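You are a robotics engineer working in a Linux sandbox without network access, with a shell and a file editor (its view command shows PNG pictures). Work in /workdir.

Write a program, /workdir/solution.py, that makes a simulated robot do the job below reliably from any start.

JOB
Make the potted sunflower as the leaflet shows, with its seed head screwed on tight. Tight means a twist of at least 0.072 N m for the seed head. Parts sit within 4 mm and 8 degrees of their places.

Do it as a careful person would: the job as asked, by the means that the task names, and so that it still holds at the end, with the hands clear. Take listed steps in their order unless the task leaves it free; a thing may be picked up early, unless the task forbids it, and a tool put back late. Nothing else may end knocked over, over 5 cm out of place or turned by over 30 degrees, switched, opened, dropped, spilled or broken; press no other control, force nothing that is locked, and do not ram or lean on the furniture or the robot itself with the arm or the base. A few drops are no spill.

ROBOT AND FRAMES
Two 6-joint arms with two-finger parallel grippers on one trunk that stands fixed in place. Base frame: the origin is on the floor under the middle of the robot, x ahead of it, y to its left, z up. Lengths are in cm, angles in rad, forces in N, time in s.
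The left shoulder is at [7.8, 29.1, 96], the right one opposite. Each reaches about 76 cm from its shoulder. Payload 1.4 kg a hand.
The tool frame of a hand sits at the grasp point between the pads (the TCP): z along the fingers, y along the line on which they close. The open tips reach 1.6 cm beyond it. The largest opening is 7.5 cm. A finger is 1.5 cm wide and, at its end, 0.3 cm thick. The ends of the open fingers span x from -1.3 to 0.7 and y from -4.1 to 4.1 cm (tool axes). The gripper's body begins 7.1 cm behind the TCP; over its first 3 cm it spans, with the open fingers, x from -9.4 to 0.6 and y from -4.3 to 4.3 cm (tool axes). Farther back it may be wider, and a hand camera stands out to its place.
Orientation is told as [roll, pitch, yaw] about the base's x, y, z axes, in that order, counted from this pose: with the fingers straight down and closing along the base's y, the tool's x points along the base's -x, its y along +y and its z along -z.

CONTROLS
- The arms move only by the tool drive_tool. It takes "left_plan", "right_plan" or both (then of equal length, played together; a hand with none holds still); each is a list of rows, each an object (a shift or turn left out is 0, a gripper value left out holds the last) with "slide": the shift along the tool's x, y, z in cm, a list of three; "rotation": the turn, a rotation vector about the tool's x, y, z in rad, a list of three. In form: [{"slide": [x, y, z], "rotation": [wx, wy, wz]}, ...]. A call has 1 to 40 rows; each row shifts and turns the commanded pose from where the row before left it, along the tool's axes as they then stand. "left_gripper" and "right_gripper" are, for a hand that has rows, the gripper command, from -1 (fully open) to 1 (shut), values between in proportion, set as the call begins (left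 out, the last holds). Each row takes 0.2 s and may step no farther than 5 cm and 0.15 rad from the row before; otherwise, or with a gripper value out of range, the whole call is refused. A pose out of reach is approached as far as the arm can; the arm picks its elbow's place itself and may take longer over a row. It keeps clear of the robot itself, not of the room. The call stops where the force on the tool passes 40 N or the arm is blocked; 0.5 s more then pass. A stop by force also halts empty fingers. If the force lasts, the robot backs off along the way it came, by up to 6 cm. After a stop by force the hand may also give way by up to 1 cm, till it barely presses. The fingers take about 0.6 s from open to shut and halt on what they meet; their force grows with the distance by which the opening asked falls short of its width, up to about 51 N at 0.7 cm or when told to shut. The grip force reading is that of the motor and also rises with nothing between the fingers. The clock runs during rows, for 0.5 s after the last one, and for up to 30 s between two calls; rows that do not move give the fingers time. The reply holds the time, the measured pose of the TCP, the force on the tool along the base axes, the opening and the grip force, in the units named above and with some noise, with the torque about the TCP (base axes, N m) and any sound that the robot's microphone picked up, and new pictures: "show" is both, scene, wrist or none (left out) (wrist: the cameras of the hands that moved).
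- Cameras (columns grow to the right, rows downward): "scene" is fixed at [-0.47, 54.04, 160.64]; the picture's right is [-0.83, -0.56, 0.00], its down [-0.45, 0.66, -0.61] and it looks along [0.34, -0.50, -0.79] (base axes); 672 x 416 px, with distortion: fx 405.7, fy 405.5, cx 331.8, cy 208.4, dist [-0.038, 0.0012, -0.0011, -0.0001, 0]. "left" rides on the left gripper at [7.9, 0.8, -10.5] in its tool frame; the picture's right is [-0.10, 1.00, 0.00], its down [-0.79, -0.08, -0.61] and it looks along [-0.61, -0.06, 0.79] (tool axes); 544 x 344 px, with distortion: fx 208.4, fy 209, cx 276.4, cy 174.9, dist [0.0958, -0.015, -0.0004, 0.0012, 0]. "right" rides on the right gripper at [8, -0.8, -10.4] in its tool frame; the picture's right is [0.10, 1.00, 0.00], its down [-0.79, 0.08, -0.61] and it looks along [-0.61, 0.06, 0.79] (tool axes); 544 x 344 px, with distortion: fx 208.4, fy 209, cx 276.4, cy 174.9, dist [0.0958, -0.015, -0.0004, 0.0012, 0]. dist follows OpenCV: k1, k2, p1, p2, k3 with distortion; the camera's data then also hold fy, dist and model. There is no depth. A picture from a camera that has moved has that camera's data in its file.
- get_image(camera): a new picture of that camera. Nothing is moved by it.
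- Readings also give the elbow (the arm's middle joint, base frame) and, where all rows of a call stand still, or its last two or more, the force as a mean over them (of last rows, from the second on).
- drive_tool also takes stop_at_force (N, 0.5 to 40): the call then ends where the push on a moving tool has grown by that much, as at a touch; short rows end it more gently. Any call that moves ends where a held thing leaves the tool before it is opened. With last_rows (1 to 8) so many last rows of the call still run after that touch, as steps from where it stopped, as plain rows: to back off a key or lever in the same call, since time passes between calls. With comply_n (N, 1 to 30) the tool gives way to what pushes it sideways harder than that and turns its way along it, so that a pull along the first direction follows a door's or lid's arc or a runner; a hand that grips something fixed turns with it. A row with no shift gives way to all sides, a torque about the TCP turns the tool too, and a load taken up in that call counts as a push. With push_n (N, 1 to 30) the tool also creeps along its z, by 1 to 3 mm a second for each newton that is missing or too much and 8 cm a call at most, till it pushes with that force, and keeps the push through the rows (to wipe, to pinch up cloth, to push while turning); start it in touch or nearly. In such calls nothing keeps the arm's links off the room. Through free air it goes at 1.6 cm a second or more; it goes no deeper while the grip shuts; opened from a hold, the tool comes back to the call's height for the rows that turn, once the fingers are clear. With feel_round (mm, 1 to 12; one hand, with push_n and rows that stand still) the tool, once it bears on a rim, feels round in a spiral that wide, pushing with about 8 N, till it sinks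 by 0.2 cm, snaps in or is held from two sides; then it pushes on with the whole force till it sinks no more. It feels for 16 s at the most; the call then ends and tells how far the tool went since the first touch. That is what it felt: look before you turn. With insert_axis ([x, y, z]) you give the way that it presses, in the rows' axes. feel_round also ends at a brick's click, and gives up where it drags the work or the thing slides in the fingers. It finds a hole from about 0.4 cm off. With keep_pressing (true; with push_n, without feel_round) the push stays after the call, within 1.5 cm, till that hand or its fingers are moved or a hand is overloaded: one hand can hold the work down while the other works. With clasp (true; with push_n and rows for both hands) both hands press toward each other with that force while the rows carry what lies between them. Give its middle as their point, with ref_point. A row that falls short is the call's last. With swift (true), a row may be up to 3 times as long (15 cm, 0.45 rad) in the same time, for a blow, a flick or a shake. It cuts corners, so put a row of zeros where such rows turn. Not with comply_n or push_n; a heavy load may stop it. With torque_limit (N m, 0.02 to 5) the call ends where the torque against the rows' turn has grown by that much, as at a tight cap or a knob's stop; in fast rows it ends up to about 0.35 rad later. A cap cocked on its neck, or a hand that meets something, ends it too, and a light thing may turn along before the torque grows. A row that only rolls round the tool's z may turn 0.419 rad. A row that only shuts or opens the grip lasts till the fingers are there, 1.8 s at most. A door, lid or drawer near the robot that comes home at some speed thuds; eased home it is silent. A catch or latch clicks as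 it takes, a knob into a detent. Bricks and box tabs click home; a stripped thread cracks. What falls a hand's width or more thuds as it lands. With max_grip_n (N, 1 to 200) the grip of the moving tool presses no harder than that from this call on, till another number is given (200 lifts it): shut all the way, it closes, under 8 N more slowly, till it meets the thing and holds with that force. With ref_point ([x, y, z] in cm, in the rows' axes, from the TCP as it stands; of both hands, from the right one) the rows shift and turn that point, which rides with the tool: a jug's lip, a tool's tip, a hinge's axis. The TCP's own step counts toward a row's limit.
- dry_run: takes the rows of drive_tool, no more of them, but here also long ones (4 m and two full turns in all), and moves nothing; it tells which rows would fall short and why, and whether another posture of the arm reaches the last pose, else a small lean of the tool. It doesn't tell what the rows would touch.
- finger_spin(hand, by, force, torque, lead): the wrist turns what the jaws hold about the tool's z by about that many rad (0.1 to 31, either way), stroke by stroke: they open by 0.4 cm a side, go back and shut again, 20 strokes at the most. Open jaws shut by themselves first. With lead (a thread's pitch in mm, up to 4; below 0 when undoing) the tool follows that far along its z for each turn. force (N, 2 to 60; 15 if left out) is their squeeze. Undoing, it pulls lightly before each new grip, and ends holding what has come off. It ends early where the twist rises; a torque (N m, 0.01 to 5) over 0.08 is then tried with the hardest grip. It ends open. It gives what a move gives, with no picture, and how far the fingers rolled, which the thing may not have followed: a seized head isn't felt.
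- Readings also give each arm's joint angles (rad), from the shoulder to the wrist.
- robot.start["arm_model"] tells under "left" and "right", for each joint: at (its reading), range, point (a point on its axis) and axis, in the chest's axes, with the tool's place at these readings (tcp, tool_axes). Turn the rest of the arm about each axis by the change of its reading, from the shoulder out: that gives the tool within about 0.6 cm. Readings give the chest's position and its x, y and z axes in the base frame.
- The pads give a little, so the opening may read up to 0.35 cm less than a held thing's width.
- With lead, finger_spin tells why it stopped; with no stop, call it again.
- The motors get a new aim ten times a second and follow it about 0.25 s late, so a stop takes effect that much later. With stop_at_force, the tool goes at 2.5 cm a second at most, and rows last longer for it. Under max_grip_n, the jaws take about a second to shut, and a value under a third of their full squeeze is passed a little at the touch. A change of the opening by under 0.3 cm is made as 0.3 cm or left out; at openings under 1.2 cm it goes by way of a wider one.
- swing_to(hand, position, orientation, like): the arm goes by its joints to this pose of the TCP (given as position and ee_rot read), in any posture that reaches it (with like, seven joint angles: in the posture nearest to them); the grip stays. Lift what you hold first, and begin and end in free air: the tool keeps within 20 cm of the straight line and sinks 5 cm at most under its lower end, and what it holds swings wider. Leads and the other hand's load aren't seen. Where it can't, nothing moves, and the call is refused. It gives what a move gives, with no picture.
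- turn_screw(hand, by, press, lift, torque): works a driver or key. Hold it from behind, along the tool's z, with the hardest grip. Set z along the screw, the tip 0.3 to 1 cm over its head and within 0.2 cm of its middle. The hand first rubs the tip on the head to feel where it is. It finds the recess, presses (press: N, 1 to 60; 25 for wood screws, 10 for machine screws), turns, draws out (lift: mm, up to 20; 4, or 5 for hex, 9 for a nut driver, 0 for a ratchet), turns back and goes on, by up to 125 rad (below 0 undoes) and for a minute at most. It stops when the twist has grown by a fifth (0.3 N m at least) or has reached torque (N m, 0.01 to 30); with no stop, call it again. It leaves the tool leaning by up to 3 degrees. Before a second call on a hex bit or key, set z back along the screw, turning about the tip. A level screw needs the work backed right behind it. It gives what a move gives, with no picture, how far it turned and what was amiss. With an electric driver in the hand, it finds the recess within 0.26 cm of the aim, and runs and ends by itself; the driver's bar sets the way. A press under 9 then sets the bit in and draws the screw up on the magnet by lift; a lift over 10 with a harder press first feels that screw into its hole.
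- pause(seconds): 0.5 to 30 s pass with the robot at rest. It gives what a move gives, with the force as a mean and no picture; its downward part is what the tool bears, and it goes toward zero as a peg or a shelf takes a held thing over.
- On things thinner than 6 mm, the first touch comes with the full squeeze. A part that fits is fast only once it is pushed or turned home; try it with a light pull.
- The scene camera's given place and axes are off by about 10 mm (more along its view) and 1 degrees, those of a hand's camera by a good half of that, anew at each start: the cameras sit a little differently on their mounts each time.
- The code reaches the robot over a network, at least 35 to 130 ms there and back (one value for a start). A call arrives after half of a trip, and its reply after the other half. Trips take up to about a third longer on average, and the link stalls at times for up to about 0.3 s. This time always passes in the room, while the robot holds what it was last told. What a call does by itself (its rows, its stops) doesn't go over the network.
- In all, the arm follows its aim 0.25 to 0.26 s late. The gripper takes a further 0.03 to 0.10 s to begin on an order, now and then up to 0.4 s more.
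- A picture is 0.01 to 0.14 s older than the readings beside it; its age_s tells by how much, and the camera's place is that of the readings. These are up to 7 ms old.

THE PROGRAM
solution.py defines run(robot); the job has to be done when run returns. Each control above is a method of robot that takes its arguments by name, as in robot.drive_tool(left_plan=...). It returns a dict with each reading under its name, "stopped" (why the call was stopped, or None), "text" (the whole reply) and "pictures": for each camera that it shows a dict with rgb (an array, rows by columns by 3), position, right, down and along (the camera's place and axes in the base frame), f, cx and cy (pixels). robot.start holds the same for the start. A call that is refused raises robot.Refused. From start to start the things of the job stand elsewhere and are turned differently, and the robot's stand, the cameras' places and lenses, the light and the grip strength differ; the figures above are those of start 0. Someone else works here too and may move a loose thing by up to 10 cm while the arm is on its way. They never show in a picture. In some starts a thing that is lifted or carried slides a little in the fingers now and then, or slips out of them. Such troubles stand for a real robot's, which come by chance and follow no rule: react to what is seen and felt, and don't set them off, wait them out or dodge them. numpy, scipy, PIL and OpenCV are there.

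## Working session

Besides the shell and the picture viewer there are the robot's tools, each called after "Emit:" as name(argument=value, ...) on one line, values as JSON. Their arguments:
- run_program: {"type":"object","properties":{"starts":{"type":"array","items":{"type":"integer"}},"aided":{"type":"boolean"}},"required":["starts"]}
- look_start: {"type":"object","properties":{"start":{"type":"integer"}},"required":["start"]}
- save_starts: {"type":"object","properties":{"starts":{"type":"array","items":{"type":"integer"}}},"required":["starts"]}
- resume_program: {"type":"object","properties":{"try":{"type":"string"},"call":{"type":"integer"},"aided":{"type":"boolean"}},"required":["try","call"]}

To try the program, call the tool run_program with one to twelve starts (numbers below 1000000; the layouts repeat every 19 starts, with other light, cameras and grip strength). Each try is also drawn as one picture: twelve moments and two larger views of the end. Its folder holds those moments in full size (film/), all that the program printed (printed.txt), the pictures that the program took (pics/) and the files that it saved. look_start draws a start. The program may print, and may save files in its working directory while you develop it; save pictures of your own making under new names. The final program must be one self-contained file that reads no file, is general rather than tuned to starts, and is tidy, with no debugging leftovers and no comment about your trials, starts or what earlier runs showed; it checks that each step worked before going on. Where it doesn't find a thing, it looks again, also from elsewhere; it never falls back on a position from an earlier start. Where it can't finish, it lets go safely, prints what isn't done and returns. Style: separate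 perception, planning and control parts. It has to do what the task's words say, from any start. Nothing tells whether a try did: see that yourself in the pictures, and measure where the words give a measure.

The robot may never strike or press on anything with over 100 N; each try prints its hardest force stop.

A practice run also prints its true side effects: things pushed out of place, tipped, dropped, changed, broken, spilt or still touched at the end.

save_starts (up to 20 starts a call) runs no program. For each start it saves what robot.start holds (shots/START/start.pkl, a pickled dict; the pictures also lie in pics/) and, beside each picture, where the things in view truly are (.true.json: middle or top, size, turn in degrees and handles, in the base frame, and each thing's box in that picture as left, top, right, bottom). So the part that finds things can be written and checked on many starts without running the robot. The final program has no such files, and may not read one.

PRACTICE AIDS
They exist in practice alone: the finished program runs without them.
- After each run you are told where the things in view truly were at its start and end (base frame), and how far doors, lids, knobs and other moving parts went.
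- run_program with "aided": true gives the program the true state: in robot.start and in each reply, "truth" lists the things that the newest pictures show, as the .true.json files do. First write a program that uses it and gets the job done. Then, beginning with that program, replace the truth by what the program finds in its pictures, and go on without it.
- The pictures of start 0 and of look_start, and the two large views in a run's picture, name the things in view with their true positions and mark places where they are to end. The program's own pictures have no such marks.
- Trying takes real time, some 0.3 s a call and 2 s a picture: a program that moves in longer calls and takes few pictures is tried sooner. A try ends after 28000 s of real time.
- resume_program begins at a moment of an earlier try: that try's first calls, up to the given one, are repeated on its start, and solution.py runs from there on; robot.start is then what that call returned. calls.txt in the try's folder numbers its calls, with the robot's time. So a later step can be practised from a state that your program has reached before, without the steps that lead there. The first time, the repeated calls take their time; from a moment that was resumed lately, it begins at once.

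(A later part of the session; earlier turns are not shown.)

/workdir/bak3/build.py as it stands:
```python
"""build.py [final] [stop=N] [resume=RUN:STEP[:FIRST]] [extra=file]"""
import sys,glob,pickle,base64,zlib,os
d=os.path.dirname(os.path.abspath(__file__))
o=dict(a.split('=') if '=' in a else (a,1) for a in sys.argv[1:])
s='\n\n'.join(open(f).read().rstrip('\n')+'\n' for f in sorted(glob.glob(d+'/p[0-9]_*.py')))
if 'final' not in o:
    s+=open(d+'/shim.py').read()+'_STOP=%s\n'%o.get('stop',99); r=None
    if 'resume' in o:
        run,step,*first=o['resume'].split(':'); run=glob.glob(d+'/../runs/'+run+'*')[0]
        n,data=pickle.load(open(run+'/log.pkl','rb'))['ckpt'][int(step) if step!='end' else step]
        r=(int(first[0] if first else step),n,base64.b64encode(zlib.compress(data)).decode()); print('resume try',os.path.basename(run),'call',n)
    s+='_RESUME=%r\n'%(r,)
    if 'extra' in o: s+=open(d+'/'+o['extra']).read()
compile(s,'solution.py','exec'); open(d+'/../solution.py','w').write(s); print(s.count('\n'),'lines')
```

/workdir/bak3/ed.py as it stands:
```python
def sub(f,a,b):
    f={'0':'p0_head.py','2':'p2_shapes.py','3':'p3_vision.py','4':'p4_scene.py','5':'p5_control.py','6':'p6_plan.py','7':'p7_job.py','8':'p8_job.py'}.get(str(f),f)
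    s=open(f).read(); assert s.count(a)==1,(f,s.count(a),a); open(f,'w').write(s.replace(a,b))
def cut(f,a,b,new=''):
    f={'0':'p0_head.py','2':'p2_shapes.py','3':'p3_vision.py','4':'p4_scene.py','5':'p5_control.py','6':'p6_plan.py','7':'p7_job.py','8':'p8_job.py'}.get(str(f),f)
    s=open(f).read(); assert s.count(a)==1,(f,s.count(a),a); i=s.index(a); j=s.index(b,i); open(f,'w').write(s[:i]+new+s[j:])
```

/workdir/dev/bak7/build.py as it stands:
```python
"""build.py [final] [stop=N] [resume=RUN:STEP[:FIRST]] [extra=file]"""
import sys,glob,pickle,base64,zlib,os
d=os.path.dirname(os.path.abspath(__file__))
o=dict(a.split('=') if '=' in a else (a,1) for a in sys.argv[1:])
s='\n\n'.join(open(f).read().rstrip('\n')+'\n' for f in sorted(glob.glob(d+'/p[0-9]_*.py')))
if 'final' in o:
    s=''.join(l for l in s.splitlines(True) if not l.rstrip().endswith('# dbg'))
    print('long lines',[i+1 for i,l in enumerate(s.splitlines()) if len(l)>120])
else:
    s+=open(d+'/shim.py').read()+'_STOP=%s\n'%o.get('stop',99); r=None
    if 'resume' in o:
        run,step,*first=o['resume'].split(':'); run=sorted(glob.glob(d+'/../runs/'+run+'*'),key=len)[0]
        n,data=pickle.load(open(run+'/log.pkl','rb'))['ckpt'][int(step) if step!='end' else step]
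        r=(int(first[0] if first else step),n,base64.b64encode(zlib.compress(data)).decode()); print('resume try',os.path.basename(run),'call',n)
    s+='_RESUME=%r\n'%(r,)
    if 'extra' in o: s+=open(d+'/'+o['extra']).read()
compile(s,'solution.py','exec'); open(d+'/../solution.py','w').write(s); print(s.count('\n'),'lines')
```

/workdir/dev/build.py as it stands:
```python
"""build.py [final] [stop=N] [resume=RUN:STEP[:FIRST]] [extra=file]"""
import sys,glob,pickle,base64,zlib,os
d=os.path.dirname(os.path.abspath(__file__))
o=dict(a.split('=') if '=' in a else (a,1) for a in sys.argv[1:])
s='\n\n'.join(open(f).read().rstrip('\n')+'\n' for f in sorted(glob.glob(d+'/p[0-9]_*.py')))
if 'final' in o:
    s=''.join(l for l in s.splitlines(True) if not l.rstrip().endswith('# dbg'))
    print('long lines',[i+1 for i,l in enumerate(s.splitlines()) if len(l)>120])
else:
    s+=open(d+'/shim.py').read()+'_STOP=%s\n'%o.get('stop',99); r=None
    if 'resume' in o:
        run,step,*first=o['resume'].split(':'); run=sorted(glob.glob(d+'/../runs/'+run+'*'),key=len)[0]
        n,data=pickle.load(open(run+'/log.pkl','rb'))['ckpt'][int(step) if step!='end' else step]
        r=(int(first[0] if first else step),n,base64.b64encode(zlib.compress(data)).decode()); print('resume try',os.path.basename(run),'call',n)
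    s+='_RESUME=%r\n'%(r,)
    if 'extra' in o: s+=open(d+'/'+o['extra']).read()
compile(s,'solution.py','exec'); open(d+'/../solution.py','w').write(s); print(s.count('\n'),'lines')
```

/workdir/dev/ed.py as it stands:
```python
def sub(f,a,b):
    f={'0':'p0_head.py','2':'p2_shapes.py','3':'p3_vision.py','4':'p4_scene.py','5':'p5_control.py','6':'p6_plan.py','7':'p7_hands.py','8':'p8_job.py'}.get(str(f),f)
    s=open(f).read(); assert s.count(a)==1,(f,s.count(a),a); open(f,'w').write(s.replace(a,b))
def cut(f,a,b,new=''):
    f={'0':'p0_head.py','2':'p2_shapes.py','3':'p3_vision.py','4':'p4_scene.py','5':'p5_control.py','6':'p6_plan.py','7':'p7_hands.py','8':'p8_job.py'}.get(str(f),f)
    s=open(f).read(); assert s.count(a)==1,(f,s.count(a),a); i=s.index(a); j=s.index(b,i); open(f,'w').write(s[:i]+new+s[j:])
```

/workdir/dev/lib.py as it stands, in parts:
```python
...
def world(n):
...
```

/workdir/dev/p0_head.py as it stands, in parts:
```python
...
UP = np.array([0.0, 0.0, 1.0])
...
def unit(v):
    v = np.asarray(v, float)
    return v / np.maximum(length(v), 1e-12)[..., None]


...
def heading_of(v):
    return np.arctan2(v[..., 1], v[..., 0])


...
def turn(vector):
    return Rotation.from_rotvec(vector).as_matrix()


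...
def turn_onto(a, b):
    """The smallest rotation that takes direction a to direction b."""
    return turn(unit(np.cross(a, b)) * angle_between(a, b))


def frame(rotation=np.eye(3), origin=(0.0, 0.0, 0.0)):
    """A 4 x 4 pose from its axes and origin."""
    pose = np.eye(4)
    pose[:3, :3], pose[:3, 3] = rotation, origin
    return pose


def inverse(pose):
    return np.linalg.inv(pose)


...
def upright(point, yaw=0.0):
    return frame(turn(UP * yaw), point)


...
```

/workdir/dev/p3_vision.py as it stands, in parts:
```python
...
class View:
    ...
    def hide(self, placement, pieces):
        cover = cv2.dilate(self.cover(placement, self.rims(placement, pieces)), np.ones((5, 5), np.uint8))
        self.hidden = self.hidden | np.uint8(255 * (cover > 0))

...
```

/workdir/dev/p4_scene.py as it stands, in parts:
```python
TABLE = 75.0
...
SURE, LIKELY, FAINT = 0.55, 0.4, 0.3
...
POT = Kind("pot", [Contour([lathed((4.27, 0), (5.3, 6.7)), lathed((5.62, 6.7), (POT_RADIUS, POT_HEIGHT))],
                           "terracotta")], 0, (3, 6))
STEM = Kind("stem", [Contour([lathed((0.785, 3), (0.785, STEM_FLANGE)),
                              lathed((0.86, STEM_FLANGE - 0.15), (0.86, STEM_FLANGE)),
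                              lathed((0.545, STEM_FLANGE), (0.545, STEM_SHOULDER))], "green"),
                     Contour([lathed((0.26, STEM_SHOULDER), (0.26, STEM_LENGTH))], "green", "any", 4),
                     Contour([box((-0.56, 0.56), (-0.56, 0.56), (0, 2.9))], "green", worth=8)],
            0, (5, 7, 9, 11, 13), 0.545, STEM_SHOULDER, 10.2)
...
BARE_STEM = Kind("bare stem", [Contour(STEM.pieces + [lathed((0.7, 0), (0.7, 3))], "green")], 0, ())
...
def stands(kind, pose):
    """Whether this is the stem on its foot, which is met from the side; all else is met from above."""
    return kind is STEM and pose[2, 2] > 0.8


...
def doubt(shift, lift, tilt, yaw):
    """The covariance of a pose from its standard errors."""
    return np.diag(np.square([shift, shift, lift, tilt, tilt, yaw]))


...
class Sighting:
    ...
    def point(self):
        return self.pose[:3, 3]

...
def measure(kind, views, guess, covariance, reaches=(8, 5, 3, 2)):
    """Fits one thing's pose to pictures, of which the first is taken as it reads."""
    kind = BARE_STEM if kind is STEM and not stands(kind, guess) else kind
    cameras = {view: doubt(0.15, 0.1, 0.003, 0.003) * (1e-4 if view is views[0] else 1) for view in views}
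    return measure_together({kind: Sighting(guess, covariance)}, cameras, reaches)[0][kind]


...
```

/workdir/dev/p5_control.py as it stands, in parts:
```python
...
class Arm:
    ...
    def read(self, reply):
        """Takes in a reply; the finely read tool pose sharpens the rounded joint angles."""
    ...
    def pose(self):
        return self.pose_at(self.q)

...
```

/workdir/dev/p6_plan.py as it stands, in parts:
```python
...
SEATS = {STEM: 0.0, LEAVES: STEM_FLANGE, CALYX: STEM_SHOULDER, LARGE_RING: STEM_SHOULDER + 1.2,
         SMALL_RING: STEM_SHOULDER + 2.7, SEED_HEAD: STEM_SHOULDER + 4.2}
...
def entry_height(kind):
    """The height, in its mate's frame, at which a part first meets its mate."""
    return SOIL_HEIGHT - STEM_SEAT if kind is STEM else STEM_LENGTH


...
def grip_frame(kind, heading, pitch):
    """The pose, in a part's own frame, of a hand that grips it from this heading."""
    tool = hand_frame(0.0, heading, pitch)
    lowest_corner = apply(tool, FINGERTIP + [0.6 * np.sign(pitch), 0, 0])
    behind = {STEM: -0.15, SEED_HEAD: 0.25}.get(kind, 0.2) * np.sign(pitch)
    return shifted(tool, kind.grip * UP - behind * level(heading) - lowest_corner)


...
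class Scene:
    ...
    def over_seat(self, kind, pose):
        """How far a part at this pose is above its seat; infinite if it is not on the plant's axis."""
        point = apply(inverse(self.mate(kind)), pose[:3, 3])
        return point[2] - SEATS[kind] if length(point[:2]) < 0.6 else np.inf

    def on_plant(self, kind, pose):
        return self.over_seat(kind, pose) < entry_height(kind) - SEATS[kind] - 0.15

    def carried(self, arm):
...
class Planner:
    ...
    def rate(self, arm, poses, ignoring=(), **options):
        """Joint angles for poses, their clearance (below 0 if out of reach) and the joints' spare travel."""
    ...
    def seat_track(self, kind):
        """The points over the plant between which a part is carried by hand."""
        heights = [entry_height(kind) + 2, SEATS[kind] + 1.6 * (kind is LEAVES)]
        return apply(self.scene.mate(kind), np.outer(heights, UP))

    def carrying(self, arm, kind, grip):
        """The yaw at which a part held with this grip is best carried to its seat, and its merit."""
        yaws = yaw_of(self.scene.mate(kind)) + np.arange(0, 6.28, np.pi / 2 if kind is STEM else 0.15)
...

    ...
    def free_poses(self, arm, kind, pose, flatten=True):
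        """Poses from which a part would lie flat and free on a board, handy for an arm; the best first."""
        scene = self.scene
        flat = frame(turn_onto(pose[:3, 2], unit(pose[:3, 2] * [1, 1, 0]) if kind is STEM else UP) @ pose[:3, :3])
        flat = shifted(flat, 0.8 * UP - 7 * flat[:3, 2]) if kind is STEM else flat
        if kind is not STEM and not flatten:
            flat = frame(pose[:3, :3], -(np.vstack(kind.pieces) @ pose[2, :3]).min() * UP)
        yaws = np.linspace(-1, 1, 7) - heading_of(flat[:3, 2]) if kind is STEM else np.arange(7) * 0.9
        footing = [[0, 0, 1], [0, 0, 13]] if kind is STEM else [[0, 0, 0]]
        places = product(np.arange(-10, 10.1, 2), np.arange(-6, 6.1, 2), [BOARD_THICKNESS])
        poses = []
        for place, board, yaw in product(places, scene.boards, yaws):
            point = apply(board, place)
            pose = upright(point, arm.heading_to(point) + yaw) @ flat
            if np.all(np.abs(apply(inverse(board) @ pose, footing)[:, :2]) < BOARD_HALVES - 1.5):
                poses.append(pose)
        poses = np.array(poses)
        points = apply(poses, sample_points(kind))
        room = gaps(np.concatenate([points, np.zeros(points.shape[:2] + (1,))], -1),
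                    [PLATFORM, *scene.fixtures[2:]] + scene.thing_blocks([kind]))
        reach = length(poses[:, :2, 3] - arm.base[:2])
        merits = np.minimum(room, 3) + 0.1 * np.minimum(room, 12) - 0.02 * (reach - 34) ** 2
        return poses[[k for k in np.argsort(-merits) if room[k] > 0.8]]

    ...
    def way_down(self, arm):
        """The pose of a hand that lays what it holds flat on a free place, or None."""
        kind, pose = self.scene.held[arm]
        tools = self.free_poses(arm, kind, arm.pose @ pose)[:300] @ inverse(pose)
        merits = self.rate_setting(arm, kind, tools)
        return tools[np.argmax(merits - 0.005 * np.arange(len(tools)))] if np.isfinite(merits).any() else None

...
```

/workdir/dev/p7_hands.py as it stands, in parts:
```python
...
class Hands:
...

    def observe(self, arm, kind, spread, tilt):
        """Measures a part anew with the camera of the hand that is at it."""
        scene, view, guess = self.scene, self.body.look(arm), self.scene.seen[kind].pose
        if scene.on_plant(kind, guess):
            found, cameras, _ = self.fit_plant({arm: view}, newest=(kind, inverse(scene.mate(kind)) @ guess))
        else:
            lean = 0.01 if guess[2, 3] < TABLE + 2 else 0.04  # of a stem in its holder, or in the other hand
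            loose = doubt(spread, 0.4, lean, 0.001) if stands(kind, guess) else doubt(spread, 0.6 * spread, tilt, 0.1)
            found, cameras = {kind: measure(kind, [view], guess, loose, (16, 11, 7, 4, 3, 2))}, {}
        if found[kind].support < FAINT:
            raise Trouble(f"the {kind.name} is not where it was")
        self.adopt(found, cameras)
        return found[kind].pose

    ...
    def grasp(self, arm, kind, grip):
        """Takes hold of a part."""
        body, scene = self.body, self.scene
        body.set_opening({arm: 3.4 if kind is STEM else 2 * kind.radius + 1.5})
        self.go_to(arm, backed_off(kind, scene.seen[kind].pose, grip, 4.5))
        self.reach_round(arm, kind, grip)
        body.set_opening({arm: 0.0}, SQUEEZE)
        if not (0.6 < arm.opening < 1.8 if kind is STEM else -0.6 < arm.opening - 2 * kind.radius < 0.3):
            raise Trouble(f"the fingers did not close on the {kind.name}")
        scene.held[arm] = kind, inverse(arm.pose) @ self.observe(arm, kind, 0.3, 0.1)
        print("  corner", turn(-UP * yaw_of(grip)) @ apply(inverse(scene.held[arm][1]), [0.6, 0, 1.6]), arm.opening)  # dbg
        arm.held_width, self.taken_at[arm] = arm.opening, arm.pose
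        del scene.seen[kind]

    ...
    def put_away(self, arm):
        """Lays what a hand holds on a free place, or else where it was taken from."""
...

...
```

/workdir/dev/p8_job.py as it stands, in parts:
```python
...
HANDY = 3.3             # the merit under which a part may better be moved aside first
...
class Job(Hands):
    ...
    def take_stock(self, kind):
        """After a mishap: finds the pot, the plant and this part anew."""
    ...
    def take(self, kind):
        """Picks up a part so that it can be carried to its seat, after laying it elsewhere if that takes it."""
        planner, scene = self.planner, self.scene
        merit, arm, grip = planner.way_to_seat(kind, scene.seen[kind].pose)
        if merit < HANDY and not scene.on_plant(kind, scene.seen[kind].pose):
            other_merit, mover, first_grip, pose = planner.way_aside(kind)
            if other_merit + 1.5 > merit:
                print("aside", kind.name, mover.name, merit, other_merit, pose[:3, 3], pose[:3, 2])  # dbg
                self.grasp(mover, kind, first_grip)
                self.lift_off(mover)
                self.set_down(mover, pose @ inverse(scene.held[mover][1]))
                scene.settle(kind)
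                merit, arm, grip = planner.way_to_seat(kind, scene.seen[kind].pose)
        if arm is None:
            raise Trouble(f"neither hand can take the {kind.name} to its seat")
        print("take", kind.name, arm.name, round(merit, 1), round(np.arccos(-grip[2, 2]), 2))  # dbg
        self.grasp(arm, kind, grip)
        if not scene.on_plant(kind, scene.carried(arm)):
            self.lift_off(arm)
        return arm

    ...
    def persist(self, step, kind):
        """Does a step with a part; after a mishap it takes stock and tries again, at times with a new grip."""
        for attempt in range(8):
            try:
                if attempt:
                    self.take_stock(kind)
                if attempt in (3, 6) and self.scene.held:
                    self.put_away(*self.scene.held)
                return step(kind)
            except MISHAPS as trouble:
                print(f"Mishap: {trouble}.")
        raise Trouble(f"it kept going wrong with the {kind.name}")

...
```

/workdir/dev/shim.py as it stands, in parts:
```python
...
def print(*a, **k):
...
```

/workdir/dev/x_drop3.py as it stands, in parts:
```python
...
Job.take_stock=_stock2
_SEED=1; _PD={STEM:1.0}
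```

View /workdir/v/a.png

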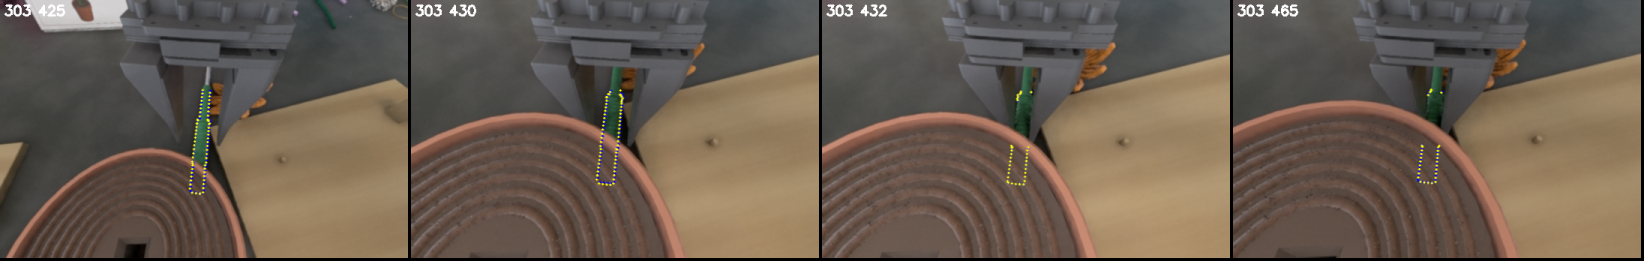

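```bash
cd /workdir/dev; for s in 302 305; do echo == $s; grep -v "^search\|^fingers" ../runs/045_start$s/out.txt | sed -n '/TEST DROP/,$p' | grep -B18 -m1 "could not be brought" | cut -c1-110; done; sed -n '/^def hand_frame/,/^def /p' p0_head.py
```

```text
== 302
line side 83 [-0.2  -0.14  0.34]
  pick 4 [-0.28 -0.09  0.24] [-1.6 -0.5  1.1]
  corner [-0.29 -0.08 10.96] 0.98
take stem right 6.1 1.4
line 98 [1.24 0.82] 4.61 [-0.02  0.03  0.02]
line 100 [0.16 0.11] 1.55 [ 0.04 -0.03 -0.  ]
line 102 [0.1  0.13] 0.99 [ 0.08 -0.08 -0.01]
line 107 [0.09 0.01] 1.11 [ 0.12 -0.1  -0.01]
line 109 [0.32 0.25] 1.02 [ 0.04 -0.04 -0.01]
line 112 [0.04 0.09] 1.02 [ 0.06 -0.07 -0.01]
line 115 [0.1  0.17] 0.99 [ 0.09 -0.08 -0.01]
line 117 [0.2  0.24] 1.12 [ 0.12 -0.11 -0.02]
line 119 [0.32 0.42] 1.62 [-0.    0.01 -0.01]
line 121 [-0.29  0.06] 2.29 [ 0.   -0.01 -0.01]
line 124 [-0.12  0.19] 1.42 [ 0.02 -0.06 -0.01]
line 127 [-0.02  0.24] 1.53 [ 0.01 -0.1  -0.03]
line 130 [0.03 0.28] 1.59 [ 0.02 -0.12 -0.03]
line 133 [0.07 0.31] 1.66 [ 0.03 -0.14 -0.03]
Mishap: the fingers could not be brought round the stem.
== 305
line 77 [0.54 1.93] 3.95 [-0.06  0.1   0.  ]
line 79 [-0.49 -0.38] 1.13 [-0.03  0.06 -0.  ]
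Mishap: a pose is out of the right arm's reach.
aside stem right -inf 0.7502169008832889 [ 42.   -18.76  76.6 ] [ 0.47  0.88 -0.  ]
line 103 [0.54 1.31] 4.35 [-0.01  0.02 -0.  ]
line 105 [-0.49 -0.14] 1.32 [ 0.    0.01 -0.01]
line 107 [-0.3  -0.21] 0.84 [ 0.03 -0.05 -0.02]
line 109 [-0.01 -0.23] 0.76 [ 0.03 -0.06 -0.  ]
line 111 [-0.09  0.04] 0.72 [ 0.04 -0.05 -0.01]
line 114 [-0.02  0.12] 0.38 [ 0.04 -0.07 -0.01]
line 117 [0.07 0.18] 0.45 [ 0.04 -0.07 -0.02]
line 121 [-0.03 -0.14] 0.4 [ 0.04 -0.06 -0.  ]
line 124 [-0.02 -0.12] 0.39 [ 0.05 -0.05 -0.01]
line 127 [0.09 0.01] 0.49 [ 0.06 -0.06 -0.01]
line 130 [-0.04  0.02] 0.41 [ 0.05 -0.05 -0.02]
line 133 [0.14 0.06] 0.55 [ 0.07 -0.05 -0.02]
line 137 [0.23 0.12] 0.62 [ 0.07 -0.06 -0.02]
line 140 [0.2  0.08] 0.74 [ 0.08 -0.07 -0.02]
Mishap: the fingers could not be brought round the stem.
def hand_frame(point, heading, pitch, roll=0.0):
    """A tool pose whose fingers are lifted from straight down by pitch, toward heading."""
    return frame(turn(UP * heading) @ turn([0, -pitch, 0]) @ FINGERS_DOWN @ turn(UP * roll), point)


def between(a, b, step=1.0, angle_step=0.06):
```

```bash
cd /workdir/dev; cat > /tmp/e50.py <<'E'
import sys; sys.path.insert(0,'/workdir/dev')
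from ed import *
sub(4,'''    kind = BARE_STEM if kind is STEM and not stands(kind, guess) else kind
''','''    if kind is STEM and not stands(kind, guess):  # how a fallen stem is rolled does not show
        unrolled = block_diag(np.eye(3), np.eye(3) - 0.99 * np.outer(guess[:3, 2], guess[:3, 2]))
        kind, covariance = BARE_STEM, unrolled @ covariance @ unrolled
''')
sub(6,'''        return self.over_seat(kind, pose) < entry_height(kind) - SEATS[kind] - 0.15
''','''        """Whether a part is far enough in, or on, its mate to stay there by itself."""
        return self.over_seat(kind, pose) < entry_height(kind) - SEATS[kind] - (1.4 if kind is STEM else 0.15)
''')
sub(6,'''        tools = self.free_poses(arm, kind, arm.pose @ pose)[:300] @ inverse(pose)
''','''        tipped = frame(turn([0, STEM_TIP * stands(kind, arm.pose @ pose), 0]))
        tools = self.free_poses(arm, kind, arm.pose @ tipped @ pose)[:300] @ inverse(pose)
''')
sub(7,'''    def observe(self, arm, kind, spread, tilt):''','''    def observe(self, arm, kind, spread, tilt, least_support=FAINT):''')
sub(7,'''        else:
            lean = 0.01 if guess[2, 3] < TABLE + 2 else 0.04  # of a stem in its holder, or in the other hand
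            loose = doubt(spread, 0.4, lean, 0.001) if stands(kind, guess) else doubt(spread, 0.6 * spread, tilt, 0.1)
            found, cameras = {kind: measure(kind, [view], guess, loose, (16, 11, 7, 4, 3, 2))}, {}
        if found[kind].support < FAINT:
''','''        else:
            if stands(kind, guess):  # in its holder, or less squarely in the other hand
                loose = doubt(spread, 0.4, 0.01 if guess[2, 3] < TABLE + 2 else 0.04, 0.001)
            else:
                loose = doubt(spread, 0.6 * spread, tilt, 0.1)
                view.hide(inverse(view.camera) @ scene.seen[POT].pose, POT.pieces)
            found, cameras = {kind: measure(kind, [view], guess, loose, (16, 11, 7, 4, 3, 2))}, {}
        if found[kind].support < least_support:
''')
sub(7,'self.observe(arm, kind, 0.3, 0.1)','self.observe(arm, kind, 0.3, 0.1, least_support=0.0)')
E
python3 /tmp/e50.py; cat lib.py | head -60; cat replay.py | head -40; sed -n '/^class View/,/^def fit_contours/p' p3_vision.py
```

```text
import os,pickle,glob,json,time
from scipy.optimize import least_squares
_d='/workdir/dev'
for _f in sorted(glob.glob(_d+'/p[0-9]_*.py')):
    if 'tmp' not in _f: exec(compile(open(_f).read(),_f,'exec'))
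np.set_printoptions(precision=3,suppress=True,linewidth=170)
def load(path):
    S,L=pickle.load(open(path,'rb')); A={n:Arm(S,n) for n in ('left','right')}; V=[]
    for l in L:
        a=A[l['arm']]; a.q=l['q']; a.opening=l['opening']; v=View(l['pic'],a); v.log=l; V.append(v)
    return S,A,V
def show(view,items=(),scale=2,crop=None,gamma=0.75):
    "items: (pixels,colour)"
    im=(255*np.clip(view.rgb[...,::-1],0,1)**gamma).astype(np.uint8)
    x0,y0,x1,y1=crop or (0,0,im.shape[1],im.shape[0]); x0=max(int(x0),0); y0=max(int(y0),0)
    im=im[y0:int(y1),x0:int(x1)]
    if im.size==0: return np.zeros((10,10,3),np.uint8)
    im=cv2.resize(im,None,fx=scale,fy=scale,interpolation=cv2.INTER_CUBIC)
    for px,c in items:
        for p in px:
            if np.all(np.abs(p)<5000): cv2.circle(im,tuple(np.int32(((p-[x0,y0]+0.5)*scale-0.5)*8)),8,c,-1,cv2.LINE_AA,3)
    return im[::-1,::-1].copy()
def hcat(ims):
    H=max(i.shape[0] for i in ims); return np.hstack([cv2.copyMakeBorder(i,0,H-i.shape[0],0,3,0) for i in ims])
def vcat(ims):
    W=max(i.shape[1] for i in ims); return np.vstack([cv2.copyMakeBorder(i,0,3,0,W-i.shape[1],0) for i in ims])
def grid(ims,n,out='../v/a.png'): cv2.imwrite(out,vcat([hcat(ims[i:i+n]) for i in range(0,len(ims),n)]))
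def nudged_own(P,x): return P@frame(turn(x[3:6]),x[:3])
def hulldist(view,placement,pieces,px):
    "signed pixel distance of points to the union"
    best=np.full(len(px),1e9)
    for piece in pieces:
        p=view.pixels(apply(placement,piece)); loc=apply(placement,piece); fl=loc[:,:2]/loc[:,2:]
        o=cv2.convexHull(np.float32(fl*200),returnPoints=False)[:,0]; h=fl[o]*200; s=np.roll(h,-1,0)-h; n=unit(s)@[[0,-1],[1,0]]
        best=np.minimum(best,(px@n.T-np.sum(h*n,1)).max(1))
    return best
def undist(view,px):
    K=np.array([[view.focal[0],0,view.centre[0]],[0,view.focal[1],view.centre[1]],[0,0,1]])
    return cv2.undistortPoints(px[:,None].astype(float),K,view.distortion)[:,0]*200
NAMES={'plaster-filled flower pot':POT,'sunflower stem':STEM,'leaf pair':LEAVES,'calyx':CALYX,'large petal ring':LARGE_RING,'small petal ring':SMALL_RING,'seed head':SEED_HEAD}
def truth(n):
    T={}
    for f in glob.glob(f'{_d}/../shots/{n%19}/pics/*.true.json'):
        for t in json.load(open(f))['things']: T[t['name']]=t
    return T
class FakeRobot:
    def __init__(s,n): s.start=pickle.load(open(f'{_d}/../shots/{n}/start.pkl','rb'))
def world(n):
    b=Body(FakeRobot(n)); sc=Scene(); T=truth(n)
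    for name,k in NAMES.items():
        t=T[name]; sc.seen[k]=Sighting(upright([*t['centre'][:2],max(t['foot_top_z'][0],t['centre'][2]-t['size'][2]/2)],np.radians(t['yaw'])),np.eye(6))
    sc.boards=[upright([*T[k]['centre'][:2],75],np.radians(T[k]['yaw'])) for k in ('petal board','stem board')]
    sc.keep_off_leaflet()
    for a in b.arms: a.opening=0
    pl=Planner(b,sc)
    for a in b.arms: a.q=pl.home[a]
    return b,sc,pl
def hpr(P):
    z=P[:3,2]; h=heading_of(z); p=np.arccos(-z[2]); R=hand_frame(0.,h,p)[:3,:3].T@P[:3,:3]; return np.round([h,p,np.arctan2(R[1,0],R[0,0])],2)
def runlog(tag):
"""replay(tag, upto, src=None): runs a try's own program offline on its logged replies; gives (globals, job, sent)"""
import pickle,glob,os,cv2,numpy as np
class Stop(BaseException): pass
def replay(tag,upto,src=None):
    run=sorted(glob.glob(f'/workdir/runs/{tag}*'),key=len)[0]; L=pickle.load(open(run+'/log.pkl','rb'))
    F=sorted([f for f in glob.glob(run+'/pics/*.png') if 'scene' not in f],key=lambda f:int(os.path.basename(f).split('_')[0]))
    F=dict(zip([v['n'] for v in L['views']],F[len(F)-len(L['views']):])); V={v['n']:v for v in L['views']}; sent={}
    class R:
        start=L['start']; n=0
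        class Refused(Exception): pass
        def call(s,name,k):
            c=L['calls'][s.n]; s.n+=1; sent[s.n]=k
            assert c['name']==name,(s.n,name,c['name'])
            if s.n>upto: raise Stop
            r=dict(c['reply'])
            if name=='get_image': r['pictures']={k['camera']:dict(V[s.n]['pic'],rgb=cv2.imread(F[s.n])[...,::-1])}
            return r
        def drive_tool(s,**k): return s.call('drive_tool',k)
        def get_image(s,**k): return s.call('get_image',k)
    G={'__name__':'sol'}; import sys,types; m=types.ModuleType('sol'); sys.modules['sol']=m; G=m.__dict__
    exec(compile(open(src or run+'/solution.py').read(),'solution.py','exec'),G); G['_dump']=lambda job:b''
    os.chdir('/tmp')
    for hook in HOOKS: hook(G)
    try: G['run'](R())
    except Stop: pass
    return G,G['_JOB'][0],sent
HOOKS=[]
class View:
    """A hand camera's picture with its lens and the joint readings it was taken at."""

    def __init__(self, picture, arm):
        self.arm, self.q, self.opening = arm, arm.q.copy(), arm.opening
        self.focal = np.array([picture["f"], picture.get("fy", picture["f"])])
        self.centre = np.array([picture["cx"], picture["cy"]])
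        self.distortion = np.array(picture.get("dist", np.zeros(5)), float)
        rgb = np.asarray(picture["rgb"], np.float32) / 255
        top = rgb.max(-1)
        grey = rgb[(top - rgb.min(-1) < 0.2 * top) & (top > 0.1) & (top < 0.95)].mean(0)
        self.rgb = cv2.GaussianBlur(rgb * (grey[1] / grey), (0, 0), 0.6)
        self.hidden = np.zeros(top.shape, np.uint8)
        self.shares = {}

    @property
    def camera(self):
        return self.arm.camera_at(self.q)

    def share(self, colour):
        """How well each pixel has this colour, from 0 to 1."""
        if colour not in self.shares:
            hsv = cv2.cvtColor(cv2.GaussianBlur(self.rgb, (0, 0), 0.6), cv2.COLOR_RGB2HSV)
            hsv[..., 0] = (hsv[..., 0] + 30) % 360 - 30
            low, high = np.float32(COLOURS[colour]).T
            inside = np.minimum(hsv - low, high - hsv) / np.float32([3, 0.08, 0.06])
            share = np.clip(inside.min(-1) + 0.5, 0, 1)
            if colour == "brown":  # the seed head's grooves are part of it
                share = cv2.morphologyEx(share, cv2.MORPH_CLOSE, cv2.getStructuringElement(cv2.MORPH_ELLIPSE, (7, 7)))
            self.shares[colour] = share
        return self.shares[colour]

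    def pixels(self, points):
        """Where points in the camera's frame show."""
        flat = points[..., :2] / np.maximum(points[..., 2:], 0.2)
        k1, k2, p1, p2, k3 = self.distortion
        x, y = np.moveaxis(np.clip(flat, -2, 2), -1, 0)
        rr = np.minimum(x * x + y * y, 3.0)
        skew = np.stack([2 * p1 * x * y + p2 * (rr + 2 * x * x), p1 * (rr + 2 * y * y) + 2 * p2 * x * y], -1)
        return (flat * (1 + rr * (k1 + rr * (k2 + rr * k3)))[..., None] + skew) * self.focal + self.centre

    def prominence(self, point):
        """How large a thing at this point would show; 0 where it is hidden or out of the picture."""
        local = apply(inverse(self.camera), point + 2 * np.vstack([np.eye(3), -np.eye(3)]))
        shows = (self.sample(self.hidden, self.pixels(local), 255) < 128) & (local[:, 2] > 1)
        return np.mean(shows / length(local))

    @staticmethod
    def sample(image, pixels, outside=0.0):
        spots = np.float32(pixels).reshape(len(pixels), -1, 2)
        values = cv2.remap(image, spots, None, cv2.INTER_LINEAR, borderValue=(outside,) * 3)
        return values.reshape(pixels.shape[:-1] + image.shape[2:])

    def rims(self, placement, pieces, spacing=2.5):
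        """For each convex piece: points round its outline, their pixels and outward normals."""
        rims = []
        for piece in pieces:
            local = apply(placement, piece)
            if local[:, 2].min() < 0.5:
                continue
            flat = local[:, :2] / local[:, 2:] * self.focal
            order = cv2.convexHull(np.float32(flat), returnPoints=False)[:, 0]
            order = np.r_[order, order[0]]
            sides = np.diff(flat[order], axis=0)
            along = np.r_[0, np.cumsum(length(sides))]
            at = np.linspace(0, along[-1], int(np.clip(along[-1] / spacing, 8, 250)) + 1)
            at = (at[1:] + at[:-1]) / 2
            points = np.transpose([np.interp(at, along, axis) for axis in piece[order].T])
            normals = unit(sides[np.searchsorted(along, at) - 1]) @ [[0, -1], [1, 0]]
            rims.append((points, self.pixels(apply(placement, points)), normals))
        return rims

    def cover(self, placement, rims):
        """For each pixel, one over the distance of the nearest piece that covers it; else 0."""
        image = np.zeros(self.hidden.shape, np.float32)
        nearness = [1 / length(apply(placement, points.mean(0))) for points, _, _ in rims]
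        for k in np.argsort(nearness):
            cv2.fillPoly(image, [np.int32(np.clip(rims[k][1], -9999, 9999) * 8)], nearness[k], shift=3)
        return image

    def hide(self, placement, pieces):
        cover = cv2.dilate(self.cover(placement, self.rims(placement, pieces)), np.ones((5, 5), np.uint8))
        self.hidden = self.hidden | np.uint8(255 * (cover > 0))

    def outline(self, placement, pieces):
        """Points, pixels and normals along the pieces' joint outline, and what the pieces cover."""
        rims = self.rims(placement, pieces)
        cover = self.cover(placement, rims)
        if not rims:
            return np.zeros((0, 3)), np.zeros((0, 2)), np.zeros((0, 2)), cover
        points, pixels, normals = map(np.vstack, zip(*rims))
        covered = self.sample(np.sign(cover), pixels + 2.5 * normals, 1.0)
        free = (covered < 0.25) & (self.sample(self.hidden, pixels, 255) < 64)
        return points[free], pixels[free], normals[free], cover

    def edges(self, pixels, normals, reach, colour, kind):
        """How far along each normal the best edge of this kind lies, and how clear it is."""
        steps = np.arange(-reach - 2.5, reach + 2.6, 0.5)
        spots = pixels[:, None] + steps[:, None] * normals[:, None]
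        rgb, share = self.sample(self.rgb, spots), self.sample(self.share(colour), spots)
        blocked = self.sample(self.hidden, spots, 255) > 128
        change, within, beyond = rgb[:, 3:-7] - rgb[:, 7:-3], share[:, :-10], share[:, 10:]
        if (colour, kind) == ("brown", "outline"):  # the seed head is dark on dark, and its rim is greyish
            within = np.maximum(within, self.sample(self.share(colour), spots[:, :-10] - 3 * normals[:, None]))
            change *= np.sqrt(np.maximum(0.35 / (rgb[:, 5:-5].max(-1, keepdims=True) + 0.02), 1))
        strength, match = {
            "outline": (length(change), within * (1 - beyond)),
            "lighter": (np.maximum(change.sum(-1), 0) / 1.7, within),
            "darker": (np.maximum(-change.sum(-1), 0) / 1.7, np.maximum(within, beyond)),
            "any": (length(change), 1 - within),
        }[kind]
        steps, match = steps[5:-5], match * ~(blocked[:, :-10] | blocked[:, 10:])
        before, middle, after = strength[:, :-2], strength[:, 1:-1], strength[:, 2:]
        score = np.minimum(middle, 0.15) * match[:, 1:-1] * ((middle >= before) & (middle > after))
        best = np.arange(len(pixels)), np.argmax(score / (1 + (steps[1:-1] / reach) ** 2), axis=1)
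        bend = np.maximum(2 * middle[best] - before[best] - after[best], 1e-6)
        offsets = steps[1:-1][best[1]] + np.clip(0.25 * (after[best] - before[best]) / bend, -0.3, 0.3)
        return offsets, np.clip(score[best] / 0.04 - 0.3, 0, 1)


@dataclass
class Contour:
    """An edge to look for: the joint outline of convex pieces."""
    pieces: list
    colour: str
    kind: str = "outline"
    worth: float = 12.0  # as how many independent half-pixel readings it counts; under 10 it is a minor edge


def match_edges(sightings, placed, reach):
    """For each contour of each thing: the points that nothing hides, and the edges found near them."""
    outlines = [[view.outline(placement, contour.pieces) for contour in contours]
                for (view, contours), placement in zip(sightings, placed)]
    for index, ((view, contours), placement) in enumerate(zip(sightings, placed)):
        others = [outlines[k][0][3] for k, (same, _) in enumerate(sightings) if same is view and k != index]
        screen = cv2.dilate(np.max(others, 0), np.ones((3, 3), np.uint8)) if others else 0 * outlines[index][0][3]
        for contour, (points, pixels, normals, _) in zip(contours, outlines[index]):
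            if len(points):
                local = apply(placement, points)
                free = view.sample(screen, pixels) * (length(local) + 0.3) < 1
                offsets, clear = view.edges(pixels, normals, reach, contour.colour, contour.kind)
                slopes = np.sum((view.pixels(local[:, None] + 1e-4 * np.eye(3)) - pixels[:, None])
                                * normals[:, None], -1) / 1e-4
                yield index, contour, points[free], slopes[free], offsets[free], clear[free]


def fit_contours(sightings, placements, covariance, reaches, start=0.0):
```

```bash
cd /workdir/dev; cat > /tmp/wd.py <<'E'
exec(open('/workdir/dev/lib.py').read())
for tip in (0.5,-0.5):
  STEM_TIP=tip; out=[]
  for n in range(0,19,2):
    b,sc,pl=world(n); sc.seen[POT].pose=upright([36,sc.seen[POT].point[1],75]); del sc.seen[STEM]
    for arm in b.arms:
        grip=grip_frame(STEM,0.0,0.9); sc.held={arm:(STEM,inverse(grip))}
        yaw,m=pl.carrying(arm,STEM,grip); q,room,_=pl.rate(arm,(upright(pl.seat_track(STEM)[0],yaw)@grip)[None]); arm.q=q[0]; arm.opening=1.0
        t=time.time(); P=pl.way_down(arm); out.append(None if P is None else round(float((P@sc.held[arm][1])[2,3]),1)); arm.q=pl.home[arm]; arm.opening=0
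  print(tip,out,time.time()-t)
E
python3 /tmp/wd.py
```

```text
0.5 [None, None, None, None, None, None, None, None, None, None, None, None, None, None, None, None, None, None, None, None] 0.13532733917236328
-0.5 [None, None, None, None, None, None, None, None, None, None, None, None, None, None, None, None, None, None, None, None] 0.1318507194519043
```

```bash
cd /workdir/dev; cat > /tmp/e51.py <<'E'
import sys; sys.path.insert(0,'/workdir/dev')
from ed import *
cut(6,'''        flat = frame(turn_onto(pose[:3, 2], unit(pose[:3, 2] * [1, 1, 0]) if kind is STEM else UP) @ pose[:3, :3])
''','''        yaws = np.linspace(-1, 1, 7) - heading_of(flat''','''        if kind is STEM:  # one that is gripped upright can only be laid aslant, or the hand would meet the board
            along = unit(pose[:3, 2] * [1, 1, 0])
            flat = frame(turn_onto(pose[:3, 2], unit(along + ASLANT * stands(kind, pose) * UP)) @ pose[:3, :3],
                         0.8 * UP - 7 * along)
        elif flatten:
            flat = frame(turn_onto(pose[:3, 2], UP) @ pose[:3, :3])
        else:
            flat = frame(pose[:3, :3], -(np.vstack(kind.pieces) @ pose[2, :3]).min() * UP)
''')
sub(8,'''        if merit < HANDY and not scene.on_plant(kind, scene.seen[kind].pose):
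''','''        if merit < HANDY and not (scene.on_plant(kind, scene.seen[kind].pose) or stands(kind, scene.seen[kind].pose)):
''')
cut(8,'''        """Does a step with a part; after a mishap''','''                return step(kind)''','''        """Does a step with a part; after a mishap it takes stock and tries again, after three with a new grip."""
        with_this_grip = 0
        for attempt in range(10):
            try:
                if attempt:
                    self.take_stock(kind)
                with_this_grip = (with_this_grip + 1) % 3 if self.scene.held else 0
                if self.scene.held and not with_this_grip:
                    self.put_away(*self.scene.held)
''')
E
python3 /tmp/e51.py; sed -i 's/^for tip in (0.5,-0.5):/for tip,ASLANT in ((0.4,0.25),(-0.4,0.25),(0.4,0.35),(-0.4,0.35),(0.4,0.5),(-0.4,0.5)):/' /tmp/wd.py; python3 /tmp/wd.py
```

```text
0.4 [76.6, 76.6, 76.6, 76.6, 76.6, 76.6, 76.6, 76.6, 76.6, 76.6, 76.6, 76.6, 76.6, 76.6, None, None, 76.6, 76.6, 76.6, 76.6] 0.1755998134613037
-0.4 [None, None, None, None, None, None, None, None, None, None, None, None, None, None, None, None, None, None, None, None] 0.16095733642578125
0.4 [76.6, 76.6, 76.6, 76.6, 76.6, 76.6, 76.6, 76.6, 76.6, 76.6, 76.6, 76.6, 76.6, 76.6, None, None, 76.6, 76.6, 76.6, 76.6] 0.1909315586090088
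-0.4 [None, None, None, None, None, None, None, None, None, None, None, None, None, None, None, None, None, None, None, None] 0.17026448249816895
0.4 [76.6, 76.6, 76.6, 76.6, 76.6, 76.6, 76.6, 76.6, 76.6, 76.6, 76.6, 76.6, 76.6, 76.6, 76.6, 76.6, 76.6, 76.6, 76.6, 76.6] 0.24467229843139648
-0.4 [None, None, None, None, None, None, None, None, None, None, None, None, None, None, None, None, None, None, None, None] 0.2010517120361328
```

```bash
cd /workdir/dev; cat > /tmp/e52.py <<'E'
import sys; sys.path.insert(0,'/workdir/dev')
from ed import *
sub(6,'ASLANT *','0.3 *')
sub(6,'''        tipped = frame(turn([0, STEM_TIP * stands(kind, arm.pose @ pose), 0]))
''','''        tipped = frame(turn([0, 0.4 * stands(kind, arm.pose @ pose), 0]))  # tells which way an upright stem is laid
''')
E
python3 /tmp/e52.py
sed 's/_SEED=1; _PD={STEM:1.0}/_SEED=2; _PD={LEAVES:0.5,CALYX:0.5,LARGE_RING:0.5,SMALL_RING:0.5,SEED_HEAD:0.5}/' x_drop3.py > x_drop4.py
python3 build.py stop=2 extra=x_drop3.py
```

```text
2299 lines
```

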